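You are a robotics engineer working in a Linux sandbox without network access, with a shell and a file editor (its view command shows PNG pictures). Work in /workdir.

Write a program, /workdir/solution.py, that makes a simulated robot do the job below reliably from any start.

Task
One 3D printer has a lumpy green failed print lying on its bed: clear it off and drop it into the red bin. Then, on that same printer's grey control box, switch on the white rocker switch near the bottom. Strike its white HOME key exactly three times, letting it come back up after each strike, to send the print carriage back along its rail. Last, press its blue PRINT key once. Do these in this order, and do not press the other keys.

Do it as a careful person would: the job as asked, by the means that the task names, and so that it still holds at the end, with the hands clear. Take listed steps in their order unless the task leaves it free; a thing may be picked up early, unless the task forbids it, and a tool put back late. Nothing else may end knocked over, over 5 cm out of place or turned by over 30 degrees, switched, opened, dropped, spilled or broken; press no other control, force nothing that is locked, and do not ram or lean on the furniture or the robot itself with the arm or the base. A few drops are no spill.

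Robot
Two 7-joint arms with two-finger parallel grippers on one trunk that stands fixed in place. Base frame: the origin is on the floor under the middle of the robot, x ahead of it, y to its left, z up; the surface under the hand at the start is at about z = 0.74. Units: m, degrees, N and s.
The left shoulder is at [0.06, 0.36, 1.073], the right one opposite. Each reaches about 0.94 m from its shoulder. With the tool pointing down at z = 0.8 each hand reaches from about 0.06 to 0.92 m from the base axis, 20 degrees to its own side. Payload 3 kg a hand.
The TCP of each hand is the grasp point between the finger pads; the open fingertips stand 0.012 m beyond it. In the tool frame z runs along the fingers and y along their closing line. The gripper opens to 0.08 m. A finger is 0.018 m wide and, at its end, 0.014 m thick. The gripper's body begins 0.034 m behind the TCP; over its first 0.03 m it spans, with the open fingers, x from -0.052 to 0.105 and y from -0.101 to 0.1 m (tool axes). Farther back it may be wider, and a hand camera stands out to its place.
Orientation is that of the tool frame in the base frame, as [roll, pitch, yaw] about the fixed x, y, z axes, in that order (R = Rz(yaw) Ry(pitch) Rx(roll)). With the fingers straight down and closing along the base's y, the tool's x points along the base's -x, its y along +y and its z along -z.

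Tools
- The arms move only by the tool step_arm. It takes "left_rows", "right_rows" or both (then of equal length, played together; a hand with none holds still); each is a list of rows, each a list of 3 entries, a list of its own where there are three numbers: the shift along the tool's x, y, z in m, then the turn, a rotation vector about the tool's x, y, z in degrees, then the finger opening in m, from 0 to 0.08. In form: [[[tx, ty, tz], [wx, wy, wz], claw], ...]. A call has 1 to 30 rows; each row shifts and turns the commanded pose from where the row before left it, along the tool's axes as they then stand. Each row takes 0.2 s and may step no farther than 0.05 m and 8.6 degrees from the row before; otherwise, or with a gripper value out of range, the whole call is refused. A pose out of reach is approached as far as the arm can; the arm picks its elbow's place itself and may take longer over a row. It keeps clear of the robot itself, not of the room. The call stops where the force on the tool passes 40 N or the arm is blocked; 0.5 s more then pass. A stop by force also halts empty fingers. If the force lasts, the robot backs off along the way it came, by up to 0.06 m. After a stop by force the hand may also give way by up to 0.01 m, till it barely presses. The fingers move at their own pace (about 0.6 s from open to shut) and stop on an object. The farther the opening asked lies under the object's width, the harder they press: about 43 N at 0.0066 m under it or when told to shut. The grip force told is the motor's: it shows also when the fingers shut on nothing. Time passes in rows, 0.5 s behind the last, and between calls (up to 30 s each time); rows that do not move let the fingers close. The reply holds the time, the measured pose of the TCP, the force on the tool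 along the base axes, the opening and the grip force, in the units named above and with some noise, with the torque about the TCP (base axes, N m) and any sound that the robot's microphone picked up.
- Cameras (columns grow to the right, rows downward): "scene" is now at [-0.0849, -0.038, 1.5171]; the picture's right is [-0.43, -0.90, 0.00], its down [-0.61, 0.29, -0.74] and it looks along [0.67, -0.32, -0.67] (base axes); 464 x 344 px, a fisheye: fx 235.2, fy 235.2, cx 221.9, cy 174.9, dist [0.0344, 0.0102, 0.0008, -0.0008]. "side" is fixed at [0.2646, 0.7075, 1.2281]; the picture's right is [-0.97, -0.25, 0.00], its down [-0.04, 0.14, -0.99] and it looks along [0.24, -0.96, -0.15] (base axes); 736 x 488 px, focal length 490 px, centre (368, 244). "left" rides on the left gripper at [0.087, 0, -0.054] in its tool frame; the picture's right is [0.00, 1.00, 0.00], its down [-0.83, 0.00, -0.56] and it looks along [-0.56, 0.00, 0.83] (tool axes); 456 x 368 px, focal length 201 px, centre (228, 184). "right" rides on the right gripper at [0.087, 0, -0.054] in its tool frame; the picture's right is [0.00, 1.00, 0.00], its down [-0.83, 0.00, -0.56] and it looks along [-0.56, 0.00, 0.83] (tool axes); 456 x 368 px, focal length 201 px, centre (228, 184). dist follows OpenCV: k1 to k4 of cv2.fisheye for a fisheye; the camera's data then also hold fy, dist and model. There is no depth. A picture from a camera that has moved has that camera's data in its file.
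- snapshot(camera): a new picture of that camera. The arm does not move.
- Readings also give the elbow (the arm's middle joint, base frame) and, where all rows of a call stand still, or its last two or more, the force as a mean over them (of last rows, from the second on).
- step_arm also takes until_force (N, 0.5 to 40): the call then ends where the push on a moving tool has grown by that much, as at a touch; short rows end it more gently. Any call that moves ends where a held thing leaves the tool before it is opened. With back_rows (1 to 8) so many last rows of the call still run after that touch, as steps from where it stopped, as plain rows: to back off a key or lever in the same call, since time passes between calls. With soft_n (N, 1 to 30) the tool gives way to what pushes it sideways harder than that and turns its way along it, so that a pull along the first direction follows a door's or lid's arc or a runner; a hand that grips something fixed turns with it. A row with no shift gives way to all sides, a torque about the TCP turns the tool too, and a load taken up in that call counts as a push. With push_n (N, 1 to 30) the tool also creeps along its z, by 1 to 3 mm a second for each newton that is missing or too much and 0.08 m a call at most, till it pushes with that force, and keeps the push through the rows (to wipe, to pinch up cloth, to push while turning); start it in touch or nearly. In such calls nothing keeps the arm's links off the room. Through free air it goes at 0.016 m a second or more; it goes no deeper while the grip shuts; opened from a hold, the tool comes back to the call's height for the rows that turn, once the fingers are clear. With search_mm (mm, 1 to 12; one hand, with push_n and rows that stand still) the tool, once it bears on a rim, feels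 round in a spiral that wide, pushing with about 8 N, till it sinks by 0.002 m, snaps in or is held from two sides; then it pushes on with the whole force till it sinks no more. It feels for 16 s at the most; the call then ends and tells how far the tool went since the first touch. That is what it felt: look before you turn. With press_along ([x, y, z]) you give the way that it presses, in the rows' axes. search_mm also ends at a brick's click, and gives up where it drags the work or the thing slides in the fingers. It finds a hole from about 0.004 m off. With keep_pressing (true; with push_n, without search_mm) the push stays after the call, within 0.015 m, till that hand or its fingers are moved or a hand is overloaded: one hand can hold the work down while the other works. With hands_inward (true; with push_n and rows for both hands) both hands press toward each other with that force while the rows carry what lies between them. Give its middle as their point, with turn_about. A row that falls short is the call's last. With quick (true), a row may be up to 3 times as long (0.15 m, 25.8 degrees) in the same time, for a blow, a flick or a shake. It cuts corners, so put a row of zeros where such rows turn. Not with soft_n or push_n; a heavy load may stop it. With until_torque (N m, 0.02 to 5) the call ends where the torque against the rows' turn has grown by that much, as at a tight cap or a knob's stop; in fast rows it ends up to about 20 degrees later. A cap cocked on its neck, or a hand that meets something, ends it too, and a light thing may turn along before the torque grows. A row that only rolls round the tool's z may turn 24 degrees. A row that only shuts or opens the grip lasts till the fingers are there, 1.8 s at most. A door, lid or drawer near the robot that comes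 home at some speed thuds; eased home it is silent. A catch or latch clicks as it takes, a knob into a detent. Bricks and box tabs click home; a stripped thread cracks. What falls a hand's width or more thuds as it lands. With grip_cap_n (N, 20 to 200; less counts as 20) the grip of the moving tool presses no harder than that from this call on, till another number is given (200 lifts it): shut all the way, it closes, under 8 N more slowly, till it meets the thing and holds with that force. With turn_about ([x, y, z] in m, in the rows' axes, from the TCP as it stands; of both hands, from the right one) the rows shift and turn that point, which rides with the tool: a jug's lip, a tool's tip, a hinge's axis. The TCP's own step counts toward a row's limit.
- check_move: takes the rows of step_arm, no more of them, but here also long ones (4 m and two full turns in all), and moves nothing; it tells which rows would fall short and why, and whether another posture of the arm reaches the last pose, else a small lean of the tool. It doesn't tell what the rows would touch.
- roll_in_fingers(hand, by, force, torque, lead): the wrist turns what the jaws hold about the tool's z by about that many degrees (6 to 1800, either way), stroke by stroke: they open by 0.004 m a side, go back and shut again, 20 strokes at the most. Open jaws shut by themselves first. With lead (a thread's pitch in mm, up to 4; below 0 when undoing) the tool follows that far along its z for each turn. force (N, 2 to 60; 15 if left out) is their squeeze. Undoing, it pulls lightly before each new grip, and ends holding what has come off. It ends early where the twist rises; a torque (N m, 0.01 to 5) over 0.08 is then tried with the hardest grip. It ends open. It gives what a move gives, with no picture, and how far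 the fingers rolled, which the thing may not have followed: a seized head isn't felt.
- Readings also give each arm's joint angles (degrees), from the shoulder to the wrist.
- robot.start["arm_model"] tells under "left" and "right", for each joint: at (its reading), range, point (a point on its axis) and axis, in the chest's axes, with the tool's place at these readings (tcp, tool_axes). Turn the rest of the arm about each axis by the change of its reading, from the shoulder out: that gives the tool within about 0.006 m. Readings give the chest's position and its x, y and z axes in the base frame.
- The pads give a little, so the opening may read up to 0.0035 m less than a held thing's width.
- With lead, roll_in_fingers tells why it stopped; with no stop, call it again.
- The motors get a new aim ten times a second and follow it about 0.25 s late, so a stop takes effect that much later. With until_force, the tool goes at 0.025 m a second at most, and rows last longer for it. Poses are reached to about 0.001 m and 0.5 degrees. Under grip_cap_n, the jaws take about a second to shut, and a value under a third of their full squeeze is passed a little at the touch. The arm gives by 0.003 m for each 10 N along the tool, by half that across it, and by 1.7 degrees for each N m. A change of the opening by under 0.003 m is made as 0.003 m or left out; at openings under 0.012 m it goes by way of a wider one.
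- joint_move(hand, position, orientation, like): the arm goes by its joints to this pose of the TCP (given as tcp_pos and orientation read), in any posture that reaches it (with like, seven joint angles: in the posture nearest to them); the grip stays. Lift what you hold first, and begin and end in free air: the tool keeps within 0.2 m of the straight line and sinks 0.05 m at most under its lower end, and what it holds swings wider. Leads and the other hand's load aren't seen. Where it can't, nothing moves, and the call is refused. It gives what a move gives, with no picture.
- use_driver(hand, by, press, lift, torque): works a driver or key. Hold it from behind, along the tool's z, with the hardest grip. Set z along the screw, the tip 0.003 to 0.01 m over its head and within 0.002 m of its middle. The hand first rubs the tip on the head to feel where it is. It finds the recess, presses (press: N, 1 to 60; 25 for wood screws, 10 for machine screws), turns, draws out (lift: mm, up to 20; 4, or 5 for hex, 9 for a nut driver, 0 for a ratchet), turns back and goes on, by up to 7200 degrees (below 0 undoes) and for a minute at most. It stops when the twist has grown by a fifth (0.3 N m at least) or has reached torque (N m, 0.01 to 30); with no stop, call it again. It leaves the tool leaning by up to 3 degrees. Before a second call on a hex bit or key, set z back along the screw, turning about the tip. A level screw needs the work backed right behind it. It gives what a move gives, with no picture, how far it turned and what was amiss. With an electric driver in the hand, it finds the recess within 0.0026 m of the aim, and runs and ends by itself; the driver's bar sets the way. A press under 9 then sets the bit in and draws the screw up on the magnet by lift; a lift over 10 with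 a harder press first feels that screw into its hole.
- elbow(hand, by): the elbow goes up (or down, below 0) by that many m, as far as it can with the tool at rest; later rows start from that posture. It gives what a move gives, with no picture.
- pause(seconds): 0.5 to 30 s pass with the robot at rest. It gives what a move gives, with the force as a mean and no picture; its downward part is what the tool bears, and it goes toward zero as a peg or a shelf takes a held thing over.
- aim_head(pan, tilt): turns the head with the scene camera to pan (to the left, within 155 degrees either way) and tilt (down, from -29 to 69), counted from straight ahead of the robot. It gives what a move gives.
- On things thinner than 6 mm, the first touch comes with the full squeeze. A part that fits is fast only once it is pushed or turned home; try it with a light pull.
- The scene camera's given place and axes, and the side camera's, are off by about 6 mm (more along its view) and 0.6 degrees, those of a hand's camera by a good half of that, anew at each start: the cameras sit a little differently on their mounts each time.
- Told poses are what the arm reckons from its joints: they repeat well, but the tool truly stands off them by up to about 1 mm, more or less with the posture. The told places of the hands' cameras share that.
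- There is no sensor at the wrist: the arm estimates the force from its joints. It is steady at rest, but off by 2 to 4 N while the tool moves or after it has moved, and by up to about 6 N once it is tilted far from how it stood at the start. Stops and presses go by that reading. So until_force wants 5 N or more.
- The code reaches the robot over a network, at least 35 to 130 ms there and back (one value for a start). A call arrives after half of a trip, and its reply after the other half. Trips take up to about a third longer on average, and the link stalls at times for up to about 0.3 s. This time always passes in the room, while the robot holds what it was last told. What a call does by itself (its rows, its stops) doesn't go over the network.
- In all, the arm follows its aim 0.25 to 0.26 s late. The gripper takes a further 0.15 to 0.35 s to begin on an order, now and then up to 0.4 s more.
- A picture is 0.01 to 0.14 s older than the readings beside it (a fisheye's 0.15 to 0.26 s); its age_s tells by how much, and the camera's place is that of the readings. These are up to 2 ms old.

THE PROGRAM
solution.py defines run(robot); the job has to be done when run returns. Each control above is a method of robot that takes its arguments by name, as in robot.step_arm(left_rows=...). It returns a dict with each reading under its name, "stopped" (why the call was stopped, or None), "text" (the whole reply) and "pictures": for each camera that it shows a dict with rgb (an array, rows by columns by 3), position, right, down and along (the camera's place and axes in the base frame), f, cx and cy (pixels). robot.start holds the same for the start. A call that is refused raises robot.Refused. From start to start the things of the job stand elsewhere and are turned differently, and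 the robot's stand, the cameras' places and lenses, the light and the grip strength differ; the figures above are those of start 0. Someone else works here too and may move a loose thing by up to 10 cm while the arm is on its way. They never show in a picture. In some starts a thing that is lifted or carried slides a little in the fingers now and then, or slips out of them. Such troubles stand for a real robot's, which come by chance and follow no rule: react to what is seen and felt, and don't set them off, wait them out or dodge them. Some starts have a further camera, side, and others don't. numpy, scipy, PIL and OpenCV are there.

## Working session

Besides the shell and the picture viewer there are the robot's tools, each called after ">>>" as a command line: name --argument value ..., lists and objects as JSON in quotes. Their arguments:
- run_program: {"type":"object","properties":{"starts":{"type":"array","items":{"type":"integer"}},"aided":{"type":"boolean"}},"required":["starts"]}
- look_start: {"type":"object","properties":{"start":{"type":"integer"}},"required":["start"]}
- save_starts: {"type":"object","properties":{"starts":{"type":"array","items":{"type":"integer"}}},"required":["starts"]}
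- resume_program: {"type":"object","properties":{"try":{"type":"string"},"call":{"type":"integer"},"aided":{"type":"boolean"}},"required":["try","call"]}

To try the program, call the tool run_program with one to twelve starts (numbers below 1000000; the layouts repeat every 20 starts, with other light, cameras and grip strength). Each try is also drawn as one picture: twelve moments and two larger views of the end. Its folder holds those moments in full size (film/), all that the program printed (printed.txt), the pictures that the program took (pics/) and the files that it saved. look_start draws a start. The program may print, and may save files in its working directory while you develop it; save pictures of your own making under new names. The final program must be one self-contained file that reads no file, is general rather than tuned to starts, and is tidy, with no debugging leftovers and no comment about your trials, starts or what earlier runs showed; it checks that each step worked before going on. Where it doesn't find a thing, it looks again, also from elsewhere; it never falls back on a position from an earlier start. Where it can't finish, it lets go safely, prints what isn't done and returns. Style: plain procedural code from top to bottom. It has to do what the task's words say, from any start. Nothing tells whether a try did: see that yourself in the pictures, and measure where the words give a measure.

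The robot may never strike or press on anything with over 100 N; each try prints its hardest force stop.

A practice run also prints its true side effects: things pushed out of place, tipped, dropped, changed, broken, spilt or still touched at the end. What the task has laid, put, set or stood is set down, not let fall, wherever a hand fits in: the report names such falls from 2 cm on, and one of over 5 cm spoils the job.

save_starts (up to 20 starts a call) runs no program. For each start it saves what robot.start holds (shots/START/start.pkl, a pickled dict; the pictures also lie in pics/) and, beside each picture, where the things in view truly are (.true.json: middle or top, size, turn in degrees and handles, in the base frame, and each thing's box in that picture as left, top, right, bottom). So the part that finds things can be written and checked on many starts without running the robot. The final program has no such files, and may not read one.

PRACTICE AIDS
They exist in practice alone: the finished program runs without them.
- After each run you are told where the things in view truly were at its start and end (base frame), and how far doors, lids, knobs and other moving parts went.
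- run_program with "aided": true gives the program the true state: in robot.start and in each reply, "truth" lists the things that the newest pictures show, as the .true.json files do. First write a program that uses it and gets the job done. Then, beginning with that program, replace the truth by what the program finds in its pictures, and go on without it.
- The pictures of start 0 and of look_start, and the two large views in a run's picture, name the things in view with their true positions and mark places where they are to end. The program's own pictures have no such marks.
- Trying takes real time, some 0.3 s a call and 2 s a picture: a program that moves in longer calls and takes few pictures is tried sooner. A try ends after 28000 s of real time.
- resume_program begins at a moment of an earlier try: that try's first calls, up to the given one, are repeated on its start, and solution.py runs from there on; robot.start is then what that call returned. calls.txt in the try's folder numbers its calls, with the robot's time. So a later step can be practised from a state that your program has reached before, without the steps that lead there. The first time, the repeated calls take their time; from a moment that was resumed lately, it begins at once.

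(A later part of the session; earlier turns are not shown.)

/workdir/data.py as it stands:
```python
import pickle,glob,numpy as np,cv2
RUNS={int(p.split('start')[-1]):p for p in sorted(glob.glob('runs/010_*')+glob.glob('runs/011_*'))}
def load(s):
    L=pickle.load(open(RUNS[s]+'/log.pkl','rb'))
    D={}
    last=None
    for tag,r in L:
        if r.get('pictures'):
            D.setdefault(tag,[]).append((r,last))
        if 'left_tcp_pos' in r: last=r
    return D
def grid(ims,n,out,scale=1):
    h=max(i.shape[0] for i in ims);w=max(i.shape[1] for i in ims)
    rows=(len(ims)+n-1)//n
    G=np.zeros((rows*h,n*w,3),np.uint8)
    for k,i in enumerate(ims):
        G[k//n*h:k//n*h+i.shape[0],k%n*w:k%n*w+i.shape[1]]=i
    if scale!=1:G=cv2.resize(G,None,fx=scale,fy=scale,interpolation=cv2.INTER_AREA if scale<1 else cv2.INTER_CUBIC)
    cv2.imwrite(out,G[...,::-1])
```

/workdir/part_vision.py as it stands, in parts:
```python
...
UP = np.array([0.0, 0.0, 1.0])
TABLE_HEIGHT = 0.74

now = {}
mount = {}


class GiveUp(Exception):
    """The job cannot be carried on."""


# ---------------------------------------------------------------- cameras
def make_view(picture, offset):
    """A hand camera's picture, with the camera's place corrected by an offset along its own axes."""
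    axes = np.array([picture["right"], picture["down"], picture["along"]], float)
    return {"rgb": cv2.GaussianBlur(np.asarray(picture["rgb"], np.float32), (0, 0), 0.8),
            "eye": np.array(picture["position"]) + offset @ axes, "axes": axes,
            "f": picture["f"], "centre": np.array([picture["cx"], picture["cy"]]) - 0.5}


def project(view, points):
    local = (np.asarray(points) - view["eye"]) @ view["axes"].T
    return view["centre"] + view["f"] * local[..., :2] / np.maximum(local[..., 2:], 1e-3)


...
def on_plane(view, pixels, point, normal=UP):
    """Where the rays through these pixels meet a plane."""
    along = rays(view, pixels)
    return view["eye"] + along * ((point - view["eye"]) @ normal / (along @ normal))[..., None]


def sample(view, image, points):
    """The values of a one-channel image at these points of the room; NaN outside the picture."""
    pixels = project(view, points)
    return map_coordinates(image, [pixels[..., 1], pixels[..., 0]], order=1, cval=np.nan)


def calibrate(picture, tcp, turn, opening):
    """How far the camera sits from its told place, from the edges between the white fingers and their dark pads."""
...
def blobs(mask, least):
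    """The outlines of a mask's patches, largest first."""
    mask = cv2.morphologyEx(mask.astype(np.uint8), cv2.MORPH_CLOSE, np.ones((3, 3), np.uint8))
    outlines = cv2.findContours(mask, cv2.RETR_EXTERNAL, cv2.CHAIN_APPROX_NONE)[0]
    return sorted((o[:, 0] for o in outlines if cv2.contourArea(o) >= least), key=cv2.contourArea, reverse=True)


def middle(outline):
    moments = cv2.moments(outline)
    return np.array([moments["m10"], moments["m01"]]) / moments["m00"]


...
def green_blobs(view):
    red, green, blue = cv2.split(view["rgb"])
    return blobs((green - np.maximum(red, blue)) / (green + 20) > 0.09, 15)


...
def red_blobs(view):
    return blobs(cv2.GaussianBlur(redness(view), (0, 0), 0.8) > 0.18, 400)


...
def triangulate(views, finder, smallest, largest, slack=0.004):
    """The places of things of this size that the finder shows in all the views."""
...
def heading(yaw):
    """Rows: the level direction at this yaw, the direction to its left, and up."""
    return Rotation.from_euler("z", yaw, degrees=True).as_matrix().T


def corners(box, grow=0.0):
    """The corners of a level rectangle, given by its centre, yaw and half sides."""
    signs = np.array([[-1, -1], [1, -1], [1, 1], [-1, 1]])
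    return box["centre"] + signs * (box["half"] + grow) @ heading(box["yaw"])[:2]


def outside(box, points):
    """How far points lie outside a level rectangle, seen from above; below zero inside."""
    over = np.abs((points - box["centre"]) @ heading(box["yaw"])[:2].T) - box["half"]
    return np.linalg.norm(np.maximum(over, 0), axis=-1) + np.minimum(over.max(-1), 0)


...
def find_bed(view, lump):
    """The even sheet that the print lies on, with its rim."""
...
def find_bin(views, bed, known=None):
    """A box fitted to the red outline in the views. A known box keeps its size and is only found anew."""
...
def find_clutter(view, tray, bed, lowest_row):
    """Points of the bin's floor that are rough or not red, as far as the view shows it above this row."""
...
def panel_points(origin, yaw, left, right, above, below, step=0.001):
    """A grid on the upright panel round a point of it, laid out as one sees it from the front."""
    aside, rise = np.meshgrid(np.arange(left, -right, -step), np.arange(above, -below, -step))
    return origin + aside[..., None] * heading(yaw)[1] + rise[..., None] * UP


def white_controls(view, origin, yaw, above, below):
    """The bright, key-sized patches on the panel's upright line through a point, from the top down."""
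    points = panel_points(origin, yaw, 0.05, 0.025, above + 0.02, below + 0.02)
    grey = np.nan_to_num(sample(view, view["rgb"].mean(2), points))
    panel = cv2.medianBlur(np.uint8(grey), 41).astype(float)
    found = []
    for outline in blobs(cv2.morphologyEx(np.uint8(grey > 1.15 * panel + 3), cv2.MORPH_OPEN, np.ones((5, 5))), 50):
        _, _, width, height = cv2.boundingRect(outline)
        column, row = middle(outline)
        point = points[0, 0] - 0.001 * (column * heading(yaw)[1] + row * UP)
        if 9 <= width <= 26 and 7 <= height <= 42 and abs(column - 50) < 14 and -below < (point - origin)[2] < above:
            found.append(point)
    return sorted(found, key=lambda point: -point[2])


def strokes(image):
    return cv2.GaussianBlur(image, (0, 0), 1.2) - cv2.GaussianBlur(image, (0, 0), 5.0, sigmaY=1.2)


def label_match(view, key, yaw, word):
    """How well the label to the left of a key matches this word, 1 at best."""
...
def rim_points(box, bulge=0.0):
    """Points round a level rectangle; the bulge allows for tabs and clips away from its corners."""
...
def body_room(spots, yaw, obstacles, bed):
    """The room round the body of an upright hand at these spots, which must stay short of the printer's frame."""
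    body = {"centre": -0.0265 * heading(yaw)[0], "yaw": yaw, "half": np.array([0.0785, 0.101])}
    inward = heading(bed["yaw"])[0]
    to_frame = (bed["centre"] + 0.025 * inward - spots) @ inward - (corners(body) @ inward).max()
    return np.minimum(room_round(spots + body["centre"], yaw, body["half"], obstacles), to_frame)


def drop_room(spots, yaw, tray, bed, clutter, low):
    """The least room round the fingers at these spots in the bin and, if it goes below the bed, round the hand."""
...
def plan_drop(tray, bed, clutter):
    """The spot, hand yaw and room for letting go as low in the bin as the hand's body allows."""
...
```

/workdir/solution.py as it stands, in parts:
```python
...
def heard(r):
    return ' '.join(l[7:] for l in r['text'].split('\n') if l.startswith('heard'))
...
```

View /workdir/v/a.png

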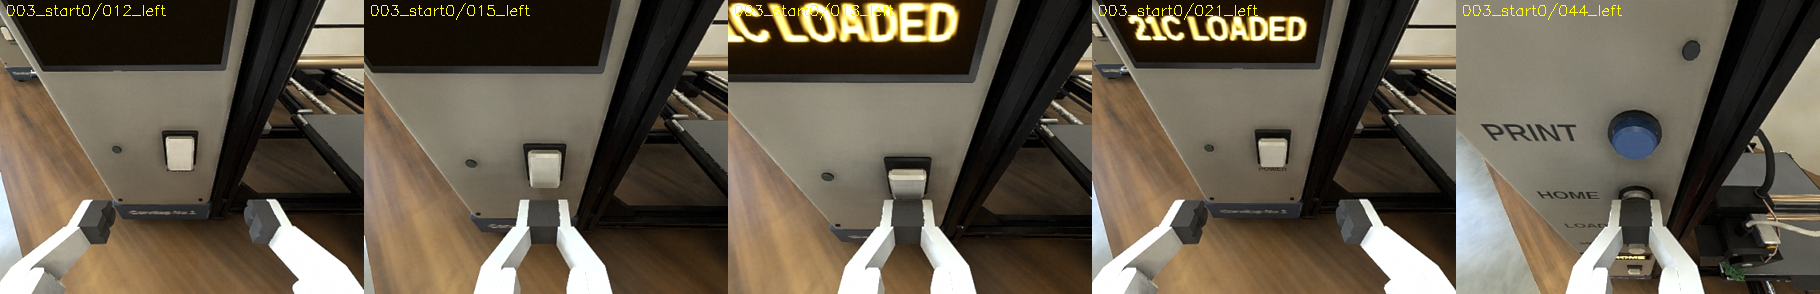

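```bash
cd /workdir && python - <<'E'
s=open('part_vision.py').read()
a=s.index('def white_controls');b=s.index('def strokes')
s=s[:a]+'''def white_blobs(view, origin, yaw, above, below):
    """The outlines of bright, key-sized patches on the panel's upright line through a point, from the top down."""
    points = panel_points(origin, yaw, 0.05, 0.025, above + 0.025, below + 0.025)
    grey = np.nan_to_num(sample(view, view["rgb"].mean(2), points))
    bright = np.uint8(grey > 1.15 * cv2.medianBlur(np.uint8(grey), 41) + 3)
    found = []
    for outline in blobs(cv2.morphologyEx(bright, cv2.MORPH_OPEN, np.ones((5, 5), np.uint8)), 50):
        _, _, width, height = cv2.boundingRect(outline)
        column, row = middle(outline)
        if 9 <= width <= 26 and 7 <= height <= 42 and abs(column - 50) < 14 and 25 < row < len(points) - 25:
            found.append(np.float32(project(view, points[outline[:, 1], outline[:, 0]])))
    return sorted(found, key=lambda outline: middle(outline)[1])


def display_lit(view, rocker, yaw):
    """Whether glowing letters on a dark ground show above the rocker."""
    red = np.float32(np.nan_to_num(sample(view, view["rgb"][..., 0], panel_points(rocker, yaw, 0.06, 0.02, 0.11, -0.03))))
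    ground = cv2.erode(red, np.ones((15, 1), np.uint8))
    thin = red - cv2.morphologyEx(red, cv2.MORPH_OPEN, np.ones((7, 7), np.uint8))
    return np.count_nonzero((thin > 60) & (red > 2 * ground + 40)) > 100


'''+s[b:]
open('part_vision.py','w').write(s)
E
cat > part_task.py <<'E'


# ---------------------------------------------------------------- moving

def pointing_down(yaw=0.0, lean=0.0):
    """The tool's axes with the fingers down, leaning away from the camera's side."""
    return Rotation.from_euler("yz", [-lean, yaw], degrees=True).as_matrix() @ np.diag([-1.0, 1.0, -1.0])


def pointing_ahead(yaw):
    """The tool's axes with the fingers ahead and a little down, and the camera on top."""
    return Rotation.from_euler("yz", [10, yaw], degrees=True).as_matrix() @ np.array([[0, 0, 1.0], [0, -1, 0], [1, 0, 0]])


def pose(hand):
    turn = Rotation.from_euler("xyz", now[hand + "_orientation"], degrees=True).as_matrix()
    return np.array(now[hand + "_tcp_pos"]), turn


def keep(reply):
    now.update(reply)
    return reply


def look(robot, hand):
    return make_view(robot.snapshot(camera=hand)["pictures"][hand], mount[hand])


def move(robot, hand, goal, turn, opening, step=0.03, **limits):
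    """Go straight to a pose; tells whether the hand got there without being stopped."""
    start, first_turn = pose(hand)
    swing = Rotation.from_matrix(first_turn.T @ turn).as_rotvec()
    count = int(max(np.linalg.norm(goal - start) / step, np.degrees(np.linalg.norm(swing)) / 6)) + 1
    rows, place, axes = [], start, first_turn
    for share in np.arange(1, count + 1) / count:
        shift = np.round(axes.T @ (start + share * (goal - start) - place), 4)
        wanted = first_turn @ Rotation.from_rotvec(share * swing).as_matrix()
        twist = np.round(Rotation.from_matrix(axes.T @ wanted).as_rotvec(degrees=True), 1)
        place, axes = place + axes @ shift, axes @ Rotation.from_rotvec(twist, degrees=True).as_matrix()
        rows.append([shift.tolist(), twist.tolist(), opening])
    for index in range(0, count, 30):
        if keep(robot.step_arm(**{hand + "_rows": rows[index:index + 30]}, **limits))["stopped"]:
            return False
    return np.linalg.norm(pose(hand)[0] - goal) < 0.008


def travel(robot, hand, goal, turn, opening, step=0.03):
    """A move through free air, which has to arrive."""
    goal = np.array(goal, float)
    if not move(robot, hand, goal, turn, opening, step) and (
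            now["stopped"] or not move(robot, hand, goal, turn, opening, step / 2)):
        raise GiveUp(f"the {hand} hand did not get to {goal.round(3)} ({now['stopped'] or 'out of reach'})")


def set_fingers(robot, hand, opening):
    keep(robot.step_arm(**{hand + "_rows": [[[0, 0, 0], [0, 0, 0], opening]] * 5}))


def holding():
    return 0.008 < now["right_width"] < 0.055 and now["right_grasp_force"] > 5


def depth_over(bed, point):
    """How far a point lies behind the bed's front edge."""
    return (point - bed["centre"]) @ heading(bed["yaw"])[0] + bed["half"][0]


def in_front(bed, point, height, most=0.07):
    """This place at another height, drawn back from the printer's frame if need be."""
    place = point - max(depth_over(bed, point) - most, 0) * heading(bed["yaw"])[0]
    return np.r_[place[:2], height]


def rise(robot, bed, opening):
    """Draw the right hand out along its fingers until it is clear above the bed."""
    place, turn = pose("right")
    if place[2] < bed["centre"][2] + 0.075:
        move(robot, "right", place + turn[:, 2] * (bed["centre"][2] + 0.08 - place[2]) / turn[2, 2], turn, opening, 0.012)


# ---------------------------------------------------------------- the failed print

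def survey(robot):
    """Find the green print, the bed under it, the red bin and what lies in that."""
    views = []
    for x, y in LOOKOUTS:
        travel(robot, "right", [x, y, LOOKOUT_HEIGHT], pointing_down(), OPEN)
        views = views[-1:] + [look(robot, "right")]
        lumps = triangulate(views, green_blobs, 0.02, 0.07, 0.008) if len(views) == 2 else []
        lumps = [lump for lump in lumps if 0.03 < lump[2] - TABLE_HEIGHT < 0.3 and lump[0] < 0.95]
        if not lumps:
            continue
        lump = min(lumps, key=lambda point: np.hypot(point[0], point[1]))
        reds = [on_plane(view, middle(o), (TABLE_HEIGHT + 0.04) * UP) for view in views for o in red_blobs(view)[:1]]
        above = lump + [-0.13, 0, 0.28]
        travel(robot, "right", np.r_[above[:2], LOOKOUT_HEIGHT], pointing_down(), OPEN)
        travel(robot, "right", above, pointing_down(), OPEN)
        near = [look(robot, "right")]
        lump = nearest(triangulate(views + near, green_blobs, 0.02, 0.07, 0.006), lump, 0.04)
        bed = None if lump is None else find_bed(near[0], lump)
        if bed and reds:
            travel(robot, "right", in_front(bed, nearest(reds, lump), above[2] - 0.03), pointing_down(), OPEN)
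            near.append(look(robot, "right"))
            tray = find_bin(views + near, bed)
            if tray:
                return lump, bed, tray, find_clutter(near[1], tray, bed, 225)
        travel(robot, "right", np.r_[pose("right")[0][:2], LOOKOUT_HEIGHT], pointing_down(), OPEN)
        views = []
    raise GiveUp("I cannot find the green print on a bed, with a red bin near it")


def nearest(places, point, within=np.inf):
    places = [place for place in places if np.linalg.norm(place - point) < within]
    return min(places, key=lambda place: np.linalg.norm(place - point), default=None)


def print_seen(view, lump):
    """Where one view shows the print, given the height at which it lies."""
    outlines = green_blobs(view)
    large = [o for o in outlines if cv2.contourArea(o) > 0.4 * cv2.contourArea(outlines[0])]
    return nearest([on_plane(view, middle(o), lump) for o in large], lump, 0.25)


def grasp_turn(lump, bed, tray, blocked):
    """The tool's axes for taking the print; each time that the way was blocked, the hand is turned another way."""
    if lump[2] > bed["centre"][2] - 0.02:
        lean = np.interp(depth_over(bed, lump), [0.12, 0.15], [15, 24])
        return pointing_down(bed["yaw"] + [0, -25, 25, -45, 45][blocked % 5], lean)
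    obstacles = np.vstack([rim_points(bed, 0.02), rim_points(tray)])
    room, yaw = max((body_room(lump[None], yaw, obstacles, bed)[0], yaw) for yaw in range(-100, 61, 5))
    if room < 0 or outside(bed, lump) < 0 or lump[2] < TABLE_HEIGHT - 0.02:
        raise GiveUp("the print lies where my hand does not fit")
    return pointing_down(yaw)


def take_print(robot, lump, bed, tray):
    """Follow the print with the hand camera until it lies between the fingers, and grip it."""
    blocked = 0
    for _ in range(10):
        turn = grasp_turn(lump, bed, tray, blocked)
        hover = lump + turn[:, 2] * (bed["centre"][2] + 0.085 - lump[2]) / turn[2, 2]
        side = np.sign((bed["centre"] - lump) @ heading(bed["yaw"])[1] + 1e-6) * heading(bed["yaw"])[1]
        travel(robot, "right", in_front(bed, hover + 0.07 * side, hover[2] + 0.01, 0.08), turn, OPEN)
        views = [look(robot, "right")]
        travel(robot, "right", in_front(bed, hover, hover[2], 0.11), turn, OPEN, 0.02)
        views.append(look(robot, "right"))
        seen = print_seen(views[1], lump)
        if seen is None:
            return False
        exact = nearest(triangulate(views, green_blobs, 0.02, 0.07, 0.003), lump, 0.015)
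        if exact is None or np.linalg.norm(seen - lump) > 0.015:
            lump = seen
            continue
        lump = exact
        grip = lump + 0.010 * UP
        for back, slack in ((0.06, 0.005), (0.03, 0.006), (0.0, 0.012)):
            arrived = move(robot, "right", grip - back * turn[:, 2], turn, OPEN, 0.005 if back else 0.002, until_force=7)
            if not arrived and np.linalg.norm(pose("right")[0] - grip) < 0.006:
                move(robot, "right", pose("right")[0] + 0.002 * UP, turn, OPEN)
                arrived = True
            seen = print_seen(look(robot, "right"), lump)
            if seen is None or np.linalg.norm(seen - lump) > slack:
                lump = lump if seen is None else seen
                break
            if not arrived:
                blocked += 1
                break
        else:
            set_fingers(robot, "right", SHUT)
            if holding():
                return True
            set_fingers(robot, "right", OPEN)
        rise(robot, bed, OPEN)
    return False


def carry(robot, goal, turn, step=0.016):
    """Move with the print in the fingers; tells whether it is still there."""
    if not move(robot, "right", goal, turn, SHUT, step):
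        keep(robot.pause(seconds=0.5))
        if holding() and not move(robot, "right", goal, turn, SHUT, 0.005, until_force=10) and holding():
            raise GiveUp("the way to the bin is blocked")
    return holding()


def drop_print(robot, bed, tray, clutter):
    """Carry the print low over the bed to a free part of the bin and let go of it down in there."""
    place, turn = pose("right")
    height = bed["centre"][2] + 0.042
    lifted = place + turn[:, 2] * (height - place[2]) / turn[2, 2]
    plan = plan_drop(tray, bed, clutter)
    if not carry(robot, lifted, turn, 0.008):
        return
    if place[2] > bed["centre"][2]:
        level = heading(bed["yaw"])[:2]
        edge = bed["centre"] + np.clip(level @ (plan["spot"] - bed["centre"]), 0.02 - bed["half"], bed["half"] - 0.02) @ level
        if depth_over(bed, lifted) > 0.115 and not carry(robot, in_front(bed, lifted, height, 0.09), turn):
            return
        if not carry(robot, in_front(bed, edge, height), pointing_down(max(plan["yaw"], -45))):
            return
    for _ in range(8):
        turn = pointing_down(plan["yaw"])
        if not carry(robot, np.r_[plan["spot"][:2], height], turn):
            return
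        view = look(robot, "right")
        seen = find_bin([view], bed, tray)
        if seen is None:
            height = min(height + 0.05, bed["centre"][2] + 0.25)
            continue
        moved = np.abs(outside(tray, corners(seen))).max() > 0.01
        tray.update(seen)
        clutter = np.vstack([clutter[:0] if moved else clutter, find_clutter(view, tray, bed, 190)])
        best = plan_drop(tray, bed, clutter)
        room = drop_room(plan["spot"][None], plan["yaw"], tray, bed, clutter, plan["low"])[0]
        if best["room"] < 0:
            raise GiveUp("there is no room for my fingers in the bin")
        if moved or room < min(0.009, best["room"] - 0.002):
            plan = best
            continue
        arrived = move(robot, "right", plan["spot"], turn, SHUT, 0.005, until_force=8)
        if not holding():
            return
        if arrived or pose("right")[0][2] < tray["centre"][2] + 0.006:
            if not arrived:
                move(robot, "right", pose("right")[0] + 0.004 * UP, turn, SHUT)
            set_fingers(robot, "right", round(now["right_width"] + 0.02, 3))
            return
        if not carry(robot, np.r_[pose("right")[0][:2], height], turn, 0.008):
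            return
    raise GiveUp("I find no clear way down into the bin")


def find_print_again(robot, bed, tray):
    """Look into the bin, under the bed's edge and over the bed until two views agree on where the print is."""
    views = []
    places = [(tray, 0, 0, -30, 0.16), (tray, -0.03, -0.09, 0, 0.2), (tray, -0.07, 0.08, -45, 0.12),
              (bed, -0.18, 0, 0, 0.28), (tray, -0.1, -0.03, 0, 0.12), (tray, 0.02, 0.1, -80, 0.16),
              (bed, -0.24, -0.15, 0, 0.28), (bed, -0.28, 0.1, 0, 0.36)]
    for box, x, y, yaw, height in places:
        goal = in_front(bed, box["centre"] + [x, y, 0], bed["centre"][2] + height, 0.05)
        travel(robot, "right", goal, pointing_down(yaw), OPEN)
        view = look(robot, "right")
        for other in views[::-1]:
            for lump in triangulate([other, view], green_blobs, 0.012, 0.07, 0.006):
                if outside(bed, lump) < 0.35 and -0.02 < lump[2] - TABLE_HEIGHT < 0.3:
                    tray.update(find_bin([view], bed, tray) or {})
                    return lump
        views.append(view)
    raise GiveUp("I have lost sight of the print")


def clear_bed(robot):
    """Get the print into the bin and draw the right hand back; gives the bed that it lay on."""
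    travel(robot, "left", LEFT_REST, pointing_down(), OPEN)
    lump, bed, tray, clutter = survey(robot)
    for _ in range(8):
        if take_print(robot, lump, bed, tray):
            drop_print(robot, bed, tray, clutter)
        rise(robot, bed, round(float(np.clip(now["right_width"], 0.03, OPEN)), 3))
        place, turn = pose("right")
        travel(robot, "right", in_front(bed, place, place[2] + 0.02, 0.05), turn, OPEN)
        lump = find_print_again(robot, bed, tray)
        if outside(tray, lump) < 0 and lump[2] < tray["centre"][2] - 0.01:
            travel(robot, "right", in_front(bed, RIGHT_REST, RIGHT_REST[2], -0.05), pointing_down(), OPEN)
            return bed
        print("The print is not in the bin yet; taking it again.")
    raise GiveUp("I cannot keep hold of the print")


# ---------------------------------------------------------------- the control box

def face(robot, point, yaw, back, left=0.0, up=0.0):
    """Put the left hand before a point of the panel and look."""
    travel(robot, "left", point + np.array([-back, left, up]) @ heading(yaw), pointing_ahead(yaw), SHUT)
    return look(robot, "left")


def find_print_key(robot, bed):
    """Turn the left hand to face the printer, and find the blue key that is nearest to its bed."""
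    yaw = bed["yaw"]
    corner = np.r_[corners(bed)[3, :2], bed["centre"][2] + 0.335]
    first = corner + np.array([-0.04, 0.21, 0]) @ heading(yaw)
    angles = Rotation.from_matrix(pointing_ahead(yaw)).as_euler("xyz", degrees=True)
    keep(robot.joint_move(hand="left", position=first.tolist(), orientation=angles.tolist(), like=CAMERA_ON_TOP))
    views = []
    for back, left, up in ((0.04, 0.21, 0), (-0.02, 0.11, -0.04), (0.04, 0.04, 0), (0.07, 0.17, 0.06),
                           (0.02, 0.28, -0.06), (0.04, 0.12, -0.12), (0.04, -0.05, 0.04)):
        views = views[-1:] + [face(robot, corner, yaw, back, left, up)]
        keys = triangulate(views, blue_blobs, 0.01, 0.028) if len(views) == 2 else []
        for key in sorted(keys, key=lambda point: outside(bed, point)):
            if outside(bed, key) < 0.25 and key[2] > bed["centre"][2] + 0.1:
                if white_blobs(views[1], key, yaw, 0.1, 0.2):
                    return key
    raise GiveUp("I cannot find this printer's blue PRINT key")


def measure(robot, point, yaw, finder, name):
    """The exact place of a control, from two close views; the hand ends straight before it."""
    for left, back, up in ((0.06, 0.09, 0.0), (0.035, 0.11, 0.03), (0.08, 0.12, 0.01)):
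        views = [face(robot, point, yaw, back, left, up), face(robot, point, yaw, back - 0.02, 0, up)]
        place = nearest(triangulate(views, finder, 0.008, 0.035, 0.003), point, 0.025)
        if place is not None:
            return place
    raise GiveUp(f"I cannot make out the {name} from close up")


def measure_white(robot, point, yaw, name):
    return measure(robot, point, yaw, lambda view: white_blobs(view, point, yaw, 0.02, 0.02), name)


def find_home_key(robot, print_key, yaw):
    """The white key that is labelled HOME."""
    for back, up in ((0.14, -0.04), (0.10, -0.07), (0.10, -0.14), (0.10, 0.0)):
        view = face(robot, print_key, yaw, back, 0.01, up)
        keys = [on_plane(view, middle(o), print_key, heading(yaw)[0]) for o in white_blobs(view, print_key, yaw, 0.06, 0.19)]
        matches = [label_match(view, key, yaw, "HOME") for key in keys]
        if keys and max(matches) > 0.62:
            return keys[int(np.argmax(matches))]
    raise GiveUp("I cannot find a white key labelled HOME")


def find_rocker(robot, print_key, yaw):
    """The lowest white patch on the panel that is taller than wide."""
    foot = np.r_[print_key[:2], TABLE_HEIGHT]
    for back, up in ((0.11, 0.17), (0.09, 0.15), (0.13, 0.21)):
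        views = [face(robot, foot, yaw, back, left, up) for left in (0.06, 0.0)]
        tall = lambda view: [o for o in white_blobs(view, foot, yaw, 0.24, -0.05) if np.ptp(
            on_plane(view, o, foot, heading(yaw)[0])[:, 2]) > 0.021]
        places = [p for p in triangulate(views, tall, 0.01, 0.04) if abs((p - foot) @ heading(yaw)[0]) < 0.015]
        if places:
            return min(places, key=lambda place: place[2])
    raise GiveUp("I cannot find the white rocker switch")


def press(robot, point, yaw):
    """Push slowly with the shut fingertips' upper edge, so that nothing bounces, and back off; gives the clicks heard."""
    turn, inward = pointing_ahead(yaw), heading(yaw)[0]
    start = point - turn @ FINGERTIP_EDGE - 0.010 * inward
    travel(robot, "left", start - 0.012 * inward, turn, SHUT, 0.015)
    move(robot, "left", start, turn, SHUT, 0.002, until_force=6)
    clicks = str(now.pop("heard", "")).count("click")
    if not clicks:
        rows = [[(turn.T @ inward * step).round(4).tolist(), [0, 0, 0], SHUT] for step in [0.0006] * 29 + [-0.008]]
        keep(robot.step_arm(left_rows=rows, until_force=6, back_rows=1))
    move(robot, "left", start - 0.012 * inward, turn, SHUT, 0.008)
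    return clicks + str(now.pop("heard", "")).count("click")


def switch_on(robot, rocker, yaw):
    """Press the rocker's raised lower end until the display lights up."""
    for deeper, down in ((0, 0.008), (0.003, 0.011), (0.003, 0.004), (0.006, 0.008), (0.003, 0.014), (0, -0.008)):
        press(robot, rocker + deeper * heading(yaw)[0] - down * UP, yaw)
        if display_lit(face(robot, rocker, yaw, 0.09, 0, 0.02), rocker, yaw):
            return
    raise GiveUp("the display stays dark")


def strike(robot, key, yaw, name):
    """One stroke of a key, which is tried again only where it gave no click."""
    for deeper in (0, 0.004, 0.008):
        clicks = press(robot, key + deeper * heading(yaw)[0] + 0.001 * UP, yaw)
        if clicks:
            return clicks
    raise GiveUp(f"the {name} does not click")


def wait_for_carriage(robot):
    """A stroke of HOME sets the carriage going; wait until nothing in the picture moves any more."""
    keep(robot.pause(seconds=5.0))
    before = look(robot, "left")["rgb"]
    for _ in range(8):
        keep(robot.pause(seconds=1.5))
        after = look(robot, "left")["rgb"]
        if np.mean(np.abs(after - before).max(2) > 30) < 0.001:
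            return
        before = after


def let_go(robot):
    """Set down what the right hand holds and draw both hands back from what they touch."""
    place, turn = pose("right")
    if holding():
        move(robot, "right", np.r_[place[:2], TABLE_HEIGHT], turn, SHUT, 0.005, until_force=6)
        set_fingers(robot, "right", round(now["right_width"] + 0.02, 3))
    for hand in ("right", "left"):
        place, turn = pose(hand)
        if place[2] < LOOKOUT_HEIGHT - 0.05:
            move(robot, hand, place - 0.1 * turn[:, 2], turn, round(min(abs(now[hand + "_width"]), OPEN), 3), 0.01)


def run(robot):
    to_do = ["put the green print into the red bin", "switch the printer on", "strike HOME three times", "press PRINT"]
    keep(robot.start)
    for hand in ("left", "right"):
        mount[hand] = calibrate(robot.start["pictures"][hand], *pose(hand), now[hand + "_width"])
    try:
        bed = clear_bed(robot)
        print("Done:", to_do.pop(0))

        yaw = bed["yaw"]
        print_key = measure(robot, find_print_key(robot, bed), yaw, blue_blobs, "PRINT key")
        home_key = measure_white(robot, find_home_key(robot, print_key, yaw), yaw, "HOME key")
        rocker = measure_white(robot, find_rocker(robot, home_key, yaw), yaw, "rocker switch")
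        switch_on(robot, rocker, yaw)
        print("Done:", to_do.pop(0))

        face(robot, home_key, yaw, 0.07)
        strokes_made = 0
        while strokes_made < 3:
            strokes_made += strike(robot, home_key, yaw, "HOME key")
            wait_for_carriage(robot)
        if strokes_made > 3:
            raise GiveUp(f"the HOME key clicked {strokes_made} times")
        print("Done:", to_do.pop(0))

        face(robot, print_key, yaw, 0.05)
        clicks = strike(robot, print_key, yaw, "PRINT key")
        face(robot, print_key, yaw, 0.22)
        if clicks > 1:
            raise GiveUp(f"the PRINT key clicked {clicks} times")
        print("Done:", to_do.pop(0))
    except (GiveUp, robot.Refused) as reason:
        print(f"Stopped, because {reason}. Not done: {'; '.join(to_do)}.")
        try:
            let_go(robot)
        except robot.Refused as refusal:
            print("I could not draw back:", refusal)
E
python - <<'E'
s=open('/workdir/part_vision.py').read()
s=s.replace('''TABLE_HEIGHT = 0.74
''','''TABLE_HEIGHT = 0.74
OPEN, SHUT = 0.08, 0.0
LOOKOUT_HEIGHT = 1.31
LOOKOUTS = [(0.42, -0.24), (0.42, -0.02), (0.36, -0.18), (0.45, 0.04), (0.34, -0.05), (0.45, -0.3), (0.4, -0.5),
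            (0.33, -0.25), (0.42, -0.02)]
LEFT_REST = np.array([0.42, 0.36, 1.33])
RIGHT_REST = np.array([0.42, -0.32, 1.15])
CAMERA_ON_TOP = [14, -5, 11, 135, -135, 40, -30]
FINGERTIP_EDGE = np.array([0.009, 0.0, 0.012])
''')
open('/workdir/part_vision.py','w').write(s)
E
cat > part_dev.py <<'E'


import pickle as _pk
_run = run
class _Spy:
    def __init__(self, robot):
        self._r = robot; self.start = robot.start; self.Refused = robot.Refused; self.log = [("start", {}, robot.start)]
    def __getattr__(self, name):
        def call(**k):
            r = getattr(self._r, name)(**k)
            self.log.append((name, k, r))
            return r
        return call
def _trace(name, spy):
    f = globals()[name]
    def g(*a, **k):
        r = f(*a, **k)
        spy.log.append(("fn:" + name, [x for x in a if isinstance(x, (np.ndarray, float, int, str))], r))
        return r
    globals()[name] = g
def run(robot):
    spy = _Spy(robot)
    for n in "survey take_print drop_print plan_drop find_bin find_print_again find_print_key find_home_key find_rocker measure press display_lit print_seen label_match".split():
        _trace(n, spy)
    try:
        _run(spy)
    finally:
        _pk.dump(spy.log, open("log.pkl", "wb"))
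E
cat part_vision.py part_task.py part_dev.py > solution.py && python -c "import solution" && grep -h -m3 -i heard -r runs/00*/printed.txt | head -3; python - <<'E'
import pickle
L=pickle.load(open('/workdir/runs/011_start11/log.pkl','rb'))
print([ (t,r['heard']) for t,r in L if 'heard' in r])
E
```

```text
    ["left joints allow a turn about the tool's z of: [280.0, -170.0]", 'heard: click', "stopped in row 13 (left hand): the force on the tool changed by as much as was asked; the commanded pose now lies on the row's line, as far along as the tool got"]
    ["left joints allow a turn about the tool's z of: [170.0, -160.0]", 'heard: click', "stopped in row 9 (left hand): the force on the tool changed by as much as was asked; the commanded pose now lies on the row's line, as far along as the tool got"]
    ["left joints allow a turn about the tool's z of: [170.0, -160.0]", 'heard: click', "stopped in row 9 (left hand): the force on the tool changed by as much as was asked; the commanded pose now lies on the row's line, as far along as the tool got"]
[]
```

```bash
cd /workdir && python - <<'E'
s=open('part_task.py').read()
s=s.replace('''    now.update(reply)
    return reply
''','''    now.update(reply, clicks=now.get("clicks", 0) + str(reply.get("heard")).count("click"))
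    return reply
''')
s=s.replace('''    move(robot, "left", start, turn, SHUT, 0.002, until_force=6)
    clicks = str(now.pop("heard", "")).count("click")
    if not clicks:
''','''    before = now["clicks"]
    move(robot, "left", start, turn, SHUT, 0.002, until_force=6)
    if now["clicks"] == before:
''')
s=s.replace('''    return clicks + str(now.pop("heard", "")).count("click")''','''    return now["clicks"] - before''')
open('part_task.py','w').write(s)
E
cat part_vision.py part_task.py part_dev.py > solution.py && python -c "import solution"
```

```text
(no output)
```

>>> run_program --starts '[1,11,17]' --aided true

```text
start 1: the program ran to its end; ended at 141 s after 97 calls; force stops 0; side effects: none; picture: runs/012_start1/film.png
truly, at the start (base frame, m): failed print middle [0.604, -0.129, 0.848], turned -45.0 degrees; failed bin middle [0.492, -0.011, 0.77], turned -45.0 degrees; near printer power switch middle [0.701, 0.123, 0.875], turned to -7.0 degrees (shut -7.0, open 7.0); near printer home button middle [0.703, 0.119, 1.1], slid to -0.0 (shut 0.0, open 0.003); near printer print button middle [0.703, 0.119, 1.15], slid to -0.0 (shut 0.0, open 0.003); printed knob middle [0.801, 0.15, 1.224], turned -70.0 degrees; near printer load button middle [0.703, 0.119, 1.05], slid to -0.0 (shut 0.0, open 0.003); near printer heat button middle [0.703, 0.119, 1.0], slid to -0.0 (shut 0.0, open 0.003)
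truly, at the end (base frame, m): failed print middle [0.49, 0.057, 0.755], turned -94.0 degrees; failed bin middle [0.492, -0.011, 0.77], turned -45.0 degrees; near printer power switch middle [0.701, 0.123, 0.875], turned to 7.0 degrees (shut -7.0, open 7.0); near printer home button middle [0.703, 0.119, 1.1], slid to -0.0 (shut 0.0, open 0.003); near printer print button middle [0.703, 0.119, 1.15], slid to -0.0 (shut 0.0, open 0.003); near printer load button middle [0.703, 0.119, 1.05], slid to -0.0 (shut 0.0, open 0.003); near printer heat button middle [0.703, 0.119, 1.0], slid to -0.0 (shut 0.0, open 0.003); printed knob middle [0.801, 0.15, 1.224], turned -70.0 degrees; near printer print head middle [0.755, -0.045, 0.933], slid to -0.0001 (shut 0.0, open 0.3); near printer guide tube middle [0.804, -0.193, 1.102]; failed print middle [0.437, 0.003, 0.755], turned -38.0 degrees; build sheet middle [0.652, -0.186, 0.835], turned -91.0 degrees; near printer bed middle [0.661, -0.186, 0.825], slid to 0.001 (shut -0.01, open 0.2); near printer gantry middle [0.778, -0.188, 0.945], slid to -0.0002 (shut 0.0, open 0.2); failed print middle [0.398, -0.033, 0.755], turned -48.0 degrees; failed print middle [0.436, -0.071, 0.755], turned -42.0 degrees
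truly, parts that move: near printer power switch turns from -7 (shut) to 7 (open) degrees: -7 at the start, -7 to 7 on the way, 7 at the end; near printer home button slides from 0 (shut) to 3 (open) mm: -0 at the start, -0 to -0 on the way, -0 at the end; near printer print button slides from 0 (shut) to 3 (open) mm: -0 at the start, -0 to -0 on the way, -0 at the end; near printer load button slides from 0 (shut) to 3 (open) mm: -0 at the start, -0 to -0 on the way, -0 at the end; near printer heat button slides from 0 (shut) to 3 (open) mm: -0 at the start, -0 to -0 on the way, -0 at the end; near printer bed slides from -10 (shut) to 200 (open) mm: -0 at the start, -0 to 189.8 on the way, 1 at the end; near printer gantry slides from 0 (shut) to 200 (open) mm: -0 at the start, -19.8 to -0 on the way, -0.2 at the end; near printer print head slides from 0 (shut) to 300 (open) mm: 200 at the start, -29.2 to 200 on the way, -0.1 at the end
Done: put the green print into the red bin
Done: switch the printer on
Done: strike HOME three times
Done: press PRINT

start 11: the program ran to its end; ended at 148 s after 99 calls; force stops 0; side effects: none; picture: runs/012_start11/film.png
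truly, at the start (base frame, m): failed print middle [0.604, -0.059, 0.848], turned -45.0 degrees; failed bin middle [0.474, 0.095, 0.77], turned -46.0 degrees; near printer power switch middle [0.701, 0.193, 0.875], turned to -7.0 degrees (shut -7.0, open 7.0); near printer home button middle [0.703, 0.189, 1.1], slid to -0.0 (shut 0.0, open 0.003); near printer print button middle [0.703, 0.189, 1.15], slid to -0.0 (shut 0.0, open 0.003); printed knob middle [0.758, 0.236, 1.224], turned -70.0 degrees; near printer load button middle [0.703, 0.189, 1.05], slid to -0.0 (shut 0.0, open 0.003); near printer heat button middle [0.703, 0.189, 1.0], slid to -0.0 (shut 0.0, open 0.003); near printer guide tube middle [0.814, -0.226, 1.101]
truly, at the end (base frame, m): failed print middle [0.457, 0.103, 0.755], turned -52.0 degrees; failed bin middle [0.474, 0.095, 0.77], turned -46.0 degrees; near printer power switch middle [0.701, 0.193, 0.875], turned to 7.0 degrees (shut -7.0, open 7.0); near printer home button middle [0.703, 0.189, 1.1], slid to -0.0 (shut 0.0, open 0.003); near printer print button middle [0.703, 0.189, 1.15], slid to -0.0 (shut 0.0, open 0.003); near printer load button middle [0.703, 0.189, 1.05], slid to -0.0 (shut 0.0, open 0.003); near printer heat button middle [0.703, 0.189, 1.0], slid to -0.0 (shut 0.0, open 0.003); printed knob middle [0.758, 0.236, 1.224], turned -70.0 degrees; near printer print head middle [0.755, 0.026, 0.933], slid to -0.0001 (shut 0.0, open 0.3); failed print middle [0.418, 0.111, 0.755], turned -39.0 degrees; failed print middle [0.379, 0.075, 0.755], turned -49.0 degrees; failed print middle [0.415, 0.037, 0.755], turned -43.0 degrees; near printer guide tube middle [0.804, -0.122, 1.102]; build sheet middle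 [0.652, -0.115, 0.835], turned -91.0 degrees
truly, parts that move: near printer power switch turns from -7 (shut) to 7 (open) degrees: -7 at the start, -7 to 7 on the way, 7 at the end; near printer home button slides from 0 (shut) to 3 (open) mm: -0 at the start, -0 to -0 on the way, -0 at the end; near printer print button slides from 0 (shut) to 3 (open) mm: -0 at the start, -0 to -0 on the way, -0 at the end; near printer load button slides from 0 (shut) to 3 (open) mm: -0 at the start, -0 to -0 on the way, -0 at the end; near printer heat button slides from 0 (shut) to 3 (open) mm: -0 at the start, -0 to -0 on the way, -0 at the end; near printer bed slides from -10 (shut) to 200 (open) mm: -0 at the start, -0 to 189.8 on the way, 1 at the end; near printer gantry slides from 0 (shut) to 200 (open) mm: -0 at the start, -16.5 to -0 on the way, -0.2 at the end; near printer print head slides from 0 (shut) to 300 (open) mm: 200 at the start, -29.2 to 200 on the way, -0.1 at the end
Done: put the green print into the red bin
Done: switch the printer on
Done: strike HOME three times
Done: press PRINT

start 17: the program ran to its end; ended at 152 s after 101 calls; force stops 0; side effects: none; picture: runs/012_start17/film.png
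truly, at the start (base frame, m): failed print middle [0.569, -0.164, 0.848], turned -45.0 degrees; failed bin middle [0.42, -0.083, 0.77], turned -12.0 degrees; near printer power switch middle [0.666, 0.088, 0.875], turned to -7.0 degrees (shut -7.0, open 7.0); near printer home button middle [0.667, 0.084, 1.1], slid to -0.0 (shut 0.0, open 0.003); near printer print button middle [0.667, 0.084, 1.15], slid to -0.0 (shut 0.0, open 0.003); printed knob middle [0.78, 0.129, 1.224], turned -70.0 degrees; near printer load button middle [0.667, 0.084, 1.05], slid to -0.0 (shut 0.0, open 0.003); near printer guide tube middle [0.778, -0.332, 1.101]
truly, at the end (base frame, m): failed print middle [0.403, -0.033, 0.755], turned -37.0 degrees; failed bin middle [0.42, -0.083, 0.77], turned -12.0 degrees; near printer power switch middle [0.666, 0.088, 0.875], turned to 7.0 degrees (shut -7.0, open 7.0); near printer home button middle [0.667, 0.084, 1.1], slid to -0.0 (shut 0.0, open 0.003); near printer print button middle [0.667, 0.084, 1.15], slid to -0.0 (shut 0.0, open 0.003); near printer load button middle [0.667, 0.084, 1.05], slid to -0.0 (shut 0.0, open 0.003); near printer heat button middle [0.667, 0.084, 1.0], slid to -0.0 (shut 0.0, open 0.003); printed knob middle [0.78, 0.129, 1.224], turned -70.0 degrees; near printer guide tube middle [0.769, -0.228, 1.102]; near printer print head middle [0.72, -0.08, 0.933], slid to -0.0001 (shut 0.0, open 0.3); build sheet middle [0.617, -0.221, 0.835], turned -90.0 degrees; near printer gantry middle [0.742, -0.223, 0.945], slid to -0.0002 (shut 0.0, open 0.2); near printer bed middle [0.625, -0.221, 0.825], slid to 0.001 (shut -0.01, open 0.2); failed print middle [0.404, -0.164, 0.755], turned -9.0 degrees; failed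 print middle [0.352, -0.153, 0.755], turned -14.0 degrees; failed print middle [0.365, -0.101, 0.755], turned -5.0 degrees
truly, parts that move: near printer power switch turns from -7 (shut) to 7 (open) degrees: -7 at the start, -7 to 7 on the way, 7 at the end; near printer home button slides from 0 (shut) to 3 (open) mm: -0 at the start, -0 to -0 on the way, -0 at the end; near printer print button slides from 0 (shut) to 3 (open) mm: -0 at the start, -0 to -0 on the way, -0 at the end; near printer load button slides from 0 (shut) to 3 (open) mm: -0 at the start, -0 to -0 on the way, -0 at the end; near printer heat button slides from 0 (shut) to 3 (open) mm: -0 at the start, -0 to -0 on the way, -0 at the end; near printer bed slides from -10 (shut) to 200 (open) mm: -0 at the start, -0 to 189.8 on the way, 1 at the end; near printer gantry slides from 0 (shut) to 200 (open) mm: -0 at the start, -19.8 to -0 on the way, -0.2 at the end; near printer print head slides from 0 (shut) to 300 (open) mm: 200 at the start, -29.2 to 200 on the way, -0.1 at the end
Done: put the green print into the red bin
Done: switch the printer on
Done: strike HOME three times
Done: press PRINT
```

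```bash
cd /workdir && cat > an.py <<'E'
import pickle,sys,glob,numpy as np
np.set_printoptions(precision=1,suppress=True,linewidth=220)
def T(tr,name):
    l=[t for t in tr if t['name']==name]
    return np.array(l[0]['centre']) if l else np.full(3,np.nan)
V='-v' in sys.argv
for pat in sys.argv[1:]:
  for d in sorted(glob.glob('runs/'+pat+'*')):
    L=pickle.load(open(d+'/log.pkl','rb'));out=[];tr=[];last=None;fmax=0;p0=None
    known={}
    for n,k,r in L:
        if not n.startswith('fn:'):
            if 'truth' in r:
                seen=set()
                for t in r['truth']:
                    if t['name'] not in seen and 'centre' in t: known[t['name']]=np.array(t['centre']);seen.add(t['name'])
            if 'clock' in r:
                last=r
                fmax=max(fmax,np.linalg.norm(r['left_contact_force']),np.linalg.norm(r['right_contact_force']))
                if r.get('stopped'): out.append('STOP@%.0f[%s]'%(r['clock'],r['stopped'][:90]))
                if r.get('heard'): out.append('(%s@%.0f)'%(r['heard'],r['clock']))
                g=known.get('failed print')
                if g is not None and 'right_rows' in k and r['right_width']>0.06:
                    if p0 is not None and np.linalg.norm(g-p0)>0.004: out.append('MOVED%s@%.0f'%((g-p0)*1000,r['clock']))
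                p0=g
                if V:
                    h='right' if 'right_rows' in k else 'left'
                    print(n,h,r['clock'],r[h+'_tcp_pos'],r[h+'_orientation'],r[h+'_contact_force'],r[h+'_width'],r[h+'_grasp_force'],g is not None and g.tolist(),r.get('stopped'))
            continue
        K=lambda s:known.get(s,np.full(3,np.nan))
        n=n[3:]
        if n=='survey': out.append('lump%s bin%s'%((r[0]-K('failed print'))*1000,(r[2]['centre']-K('failed bin'))*1000))
        if n=='take_print': out.append('take:%s%s w%.1f@%.0f'%(r,(np.array(last['right_tcp_pos'])-K('failed print'))*1000,last['right_width']*1000,last['clock']))
        if n=='plan_drop': out.append('plan%d/%.0f%s'%(r['yaw'],r['room']*1000,'' if r['low'] else 'HIGH'))
        if n=='find_bin' and r is None: out.append('NOBIN')
        if n=='drop_print': out.append('drop z%.0f%s@%.0f'%(last['right_tcp_pos'][2]*1000,(K('failed print')-last['right_tcp_pos'])*1000,last['clock']))
        if n=='find_print_again': out.append('again%s@%.0f'%((r-K('failed print'))*1000,last['clock']))
        if n=='measure':
            nm={'PRINT key':'print button','HOME key':'home button','rocker switch':'power switch'}[k[-1]]
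            out.append('%s%s'%(nm[:4],(r-K('near printer '+nm))*1000))
        if n=='display_lit': out.append('lit%d'%r)
        if n=='label_match' : out.append('%.2f'%r)
    print(d[5:],' '.join(out),'Fmax %.0f'%fmax)
E
python an.py 012
```

```text
012_start1 lump[ 0.2 -0.6 -7.1] bin[ 2.1  1.  27. ] take:True[-0.9 -0.8  6.3] w32.4@23 plan-50/14 plan-50/13 drop z775[ -4.3   3.5 -20.4]@36 again[ 0.4 -1.1 -0.2]@43 prin[ 0.8 -1.4  0.4] 0.79 0.29 0.34 home[-3.1 -1.3  1. ] powe[-0.7 -1.4  1. ] (click@72) lit1 (click@85) (click@102) (click@120) (click@138) Fmax 5
012_start11 lump[ 3.8  0.4 -8.1] bin[ 1.6 -1.4 29.2] take:True[-0.5  0.3  6.2] w32.4@25 plan-5/18HIGH plan0/16HIGH drop z811[-10.9   0.5 -56.1]@37 again[ 0.7 -0.3 -4.9]@44 prin[-0.1  0.3 -0.3] 0.85 0.40 0.38 home[-3.5  0.6 -0.2] powe[-0.9  1.   1.3] (click@75) lit1 (click@89) (click@107) (click@125) (click@145) Fmax 6
012_start17 lump[-0.7  1.9 -6.7] bin[-1.2 -0.4 29.3] MOVED[-47. -68.   0.]@15 take:True[-0.9  0.   5.5] w31.2@27 plan-5/14 plan-10/12 drop z777[  0.3   1.8 -22.3]@40 again[-0.3  1.6 -6.2]@48 prin[0.4 0.2 0.7] 0.78 0.29 0.29 home[-3.1  0.1  1.3] powe[-1.9 -0.2  0.8] (click@79) lit1 (click@93) (click@112) (click@130) (click@149) Fmax 3
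```

View /workdir/runs/012_start1/film.png

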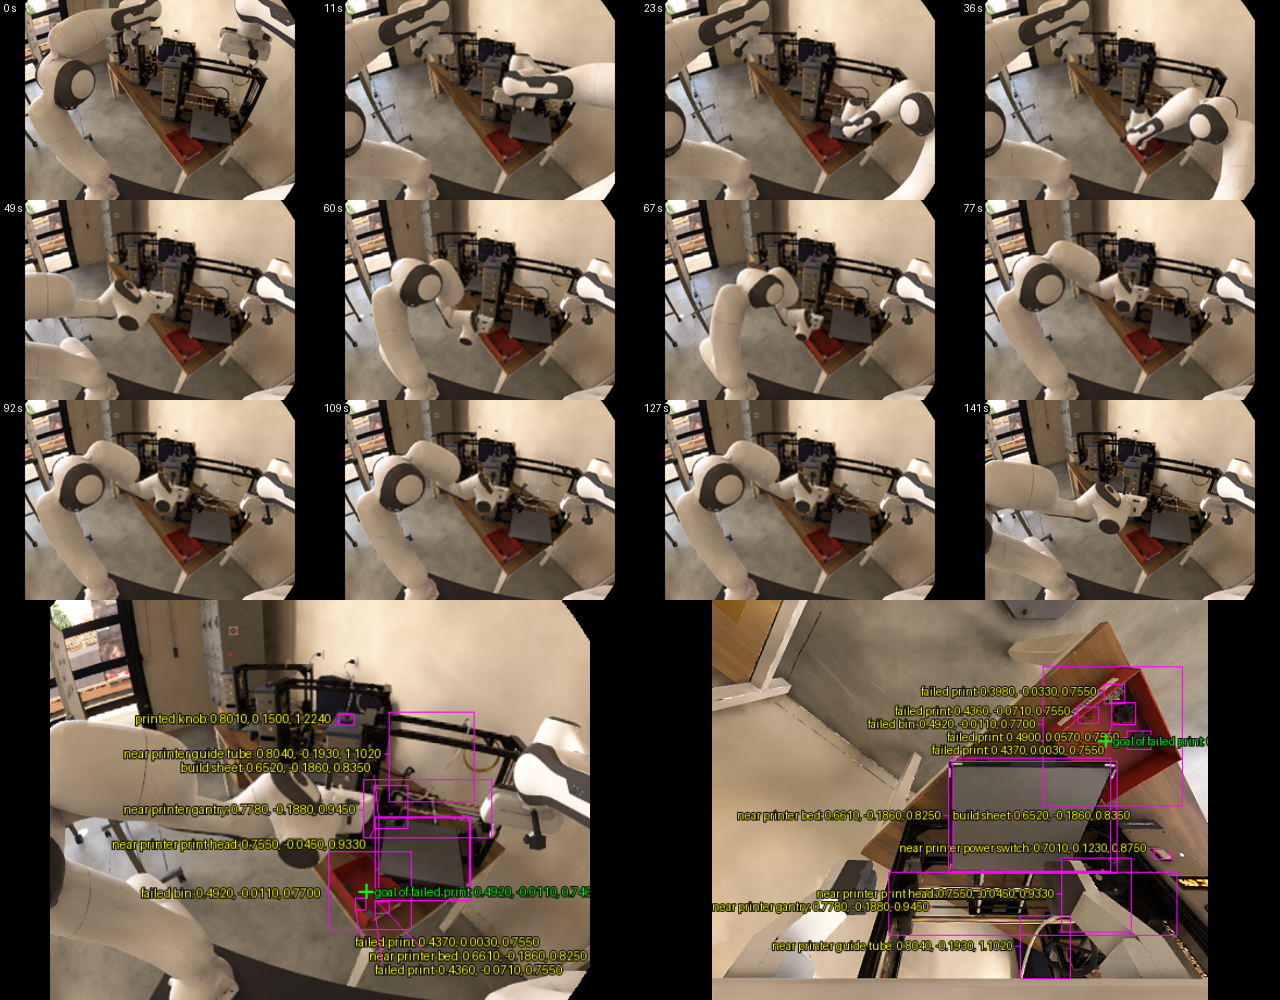

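```bash
cd /workdir && cat > t5.py <<'E'
import pickle,sys,glob
from data import *
import solution as V
ims=[]
for pat in sys.argv[1:]:
  for d in sorted(glob.glob('runs/'+pat)):
    L=pickle.load(open(d+'/log.pkl','rb'))
    st=L[0][2];V.keep(st)
    off=V.calibrate(st['pictures']['right'],*V.pose('right'),0.08)
    views=[];done=False
    for n,k,r in L:
        if n=='snapshot' and 'right' in r['pictures']: views.append(V.make_view(r['pictures']['right'],off))
        if n=='fn:survey': lump,bed,tray,cl=r;sv=views[-1];print(d,bed,)
        if n=='fn:plan_drop':
            v=views[-1] if done else sv
            c=V.find_clutter(v,tray,bed,190) if done else cl
            done=True
            im=v['rgb'].astype(np.uint8)
            for box in (bed,tray): cv2.polylines(im,[np.int32(np.round(V.project(v,V.corners(box))))],True,(255,255,0),1)
            for u in V.project(v,c): cv2.circle(im,tuple(np.int32(u)),1,(0,255,255),-1)
            sp=r['spot'].copy();sp[2]=0.8
            cv2.polylines(im,[np.int32(np.round(V.project(v,V.corners({'centre':sp,'yaw':r['yaw'],'half':np.array([.016,.046])}))))],True,(255,255,255),1)
            ims.append(im)
grid(ims,min(4,len(ims)),'v/a.png')
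E
python t5.py '012_start11' 012_start17
```

```text
runs/012_start11 {'centre': array([ 0.69878784, -0.07055664,  0.83294031]), 'yaw': 0.0, 'half': array([0.19499997, 0.20599997])}
runs/012_start17 {'centre': array([ 0.6261156 , -0.21994485,  0.8342903 ]), 'yaw': -0.6095046997070312, 'half': array([0.16084288, 0.15920467])}
```

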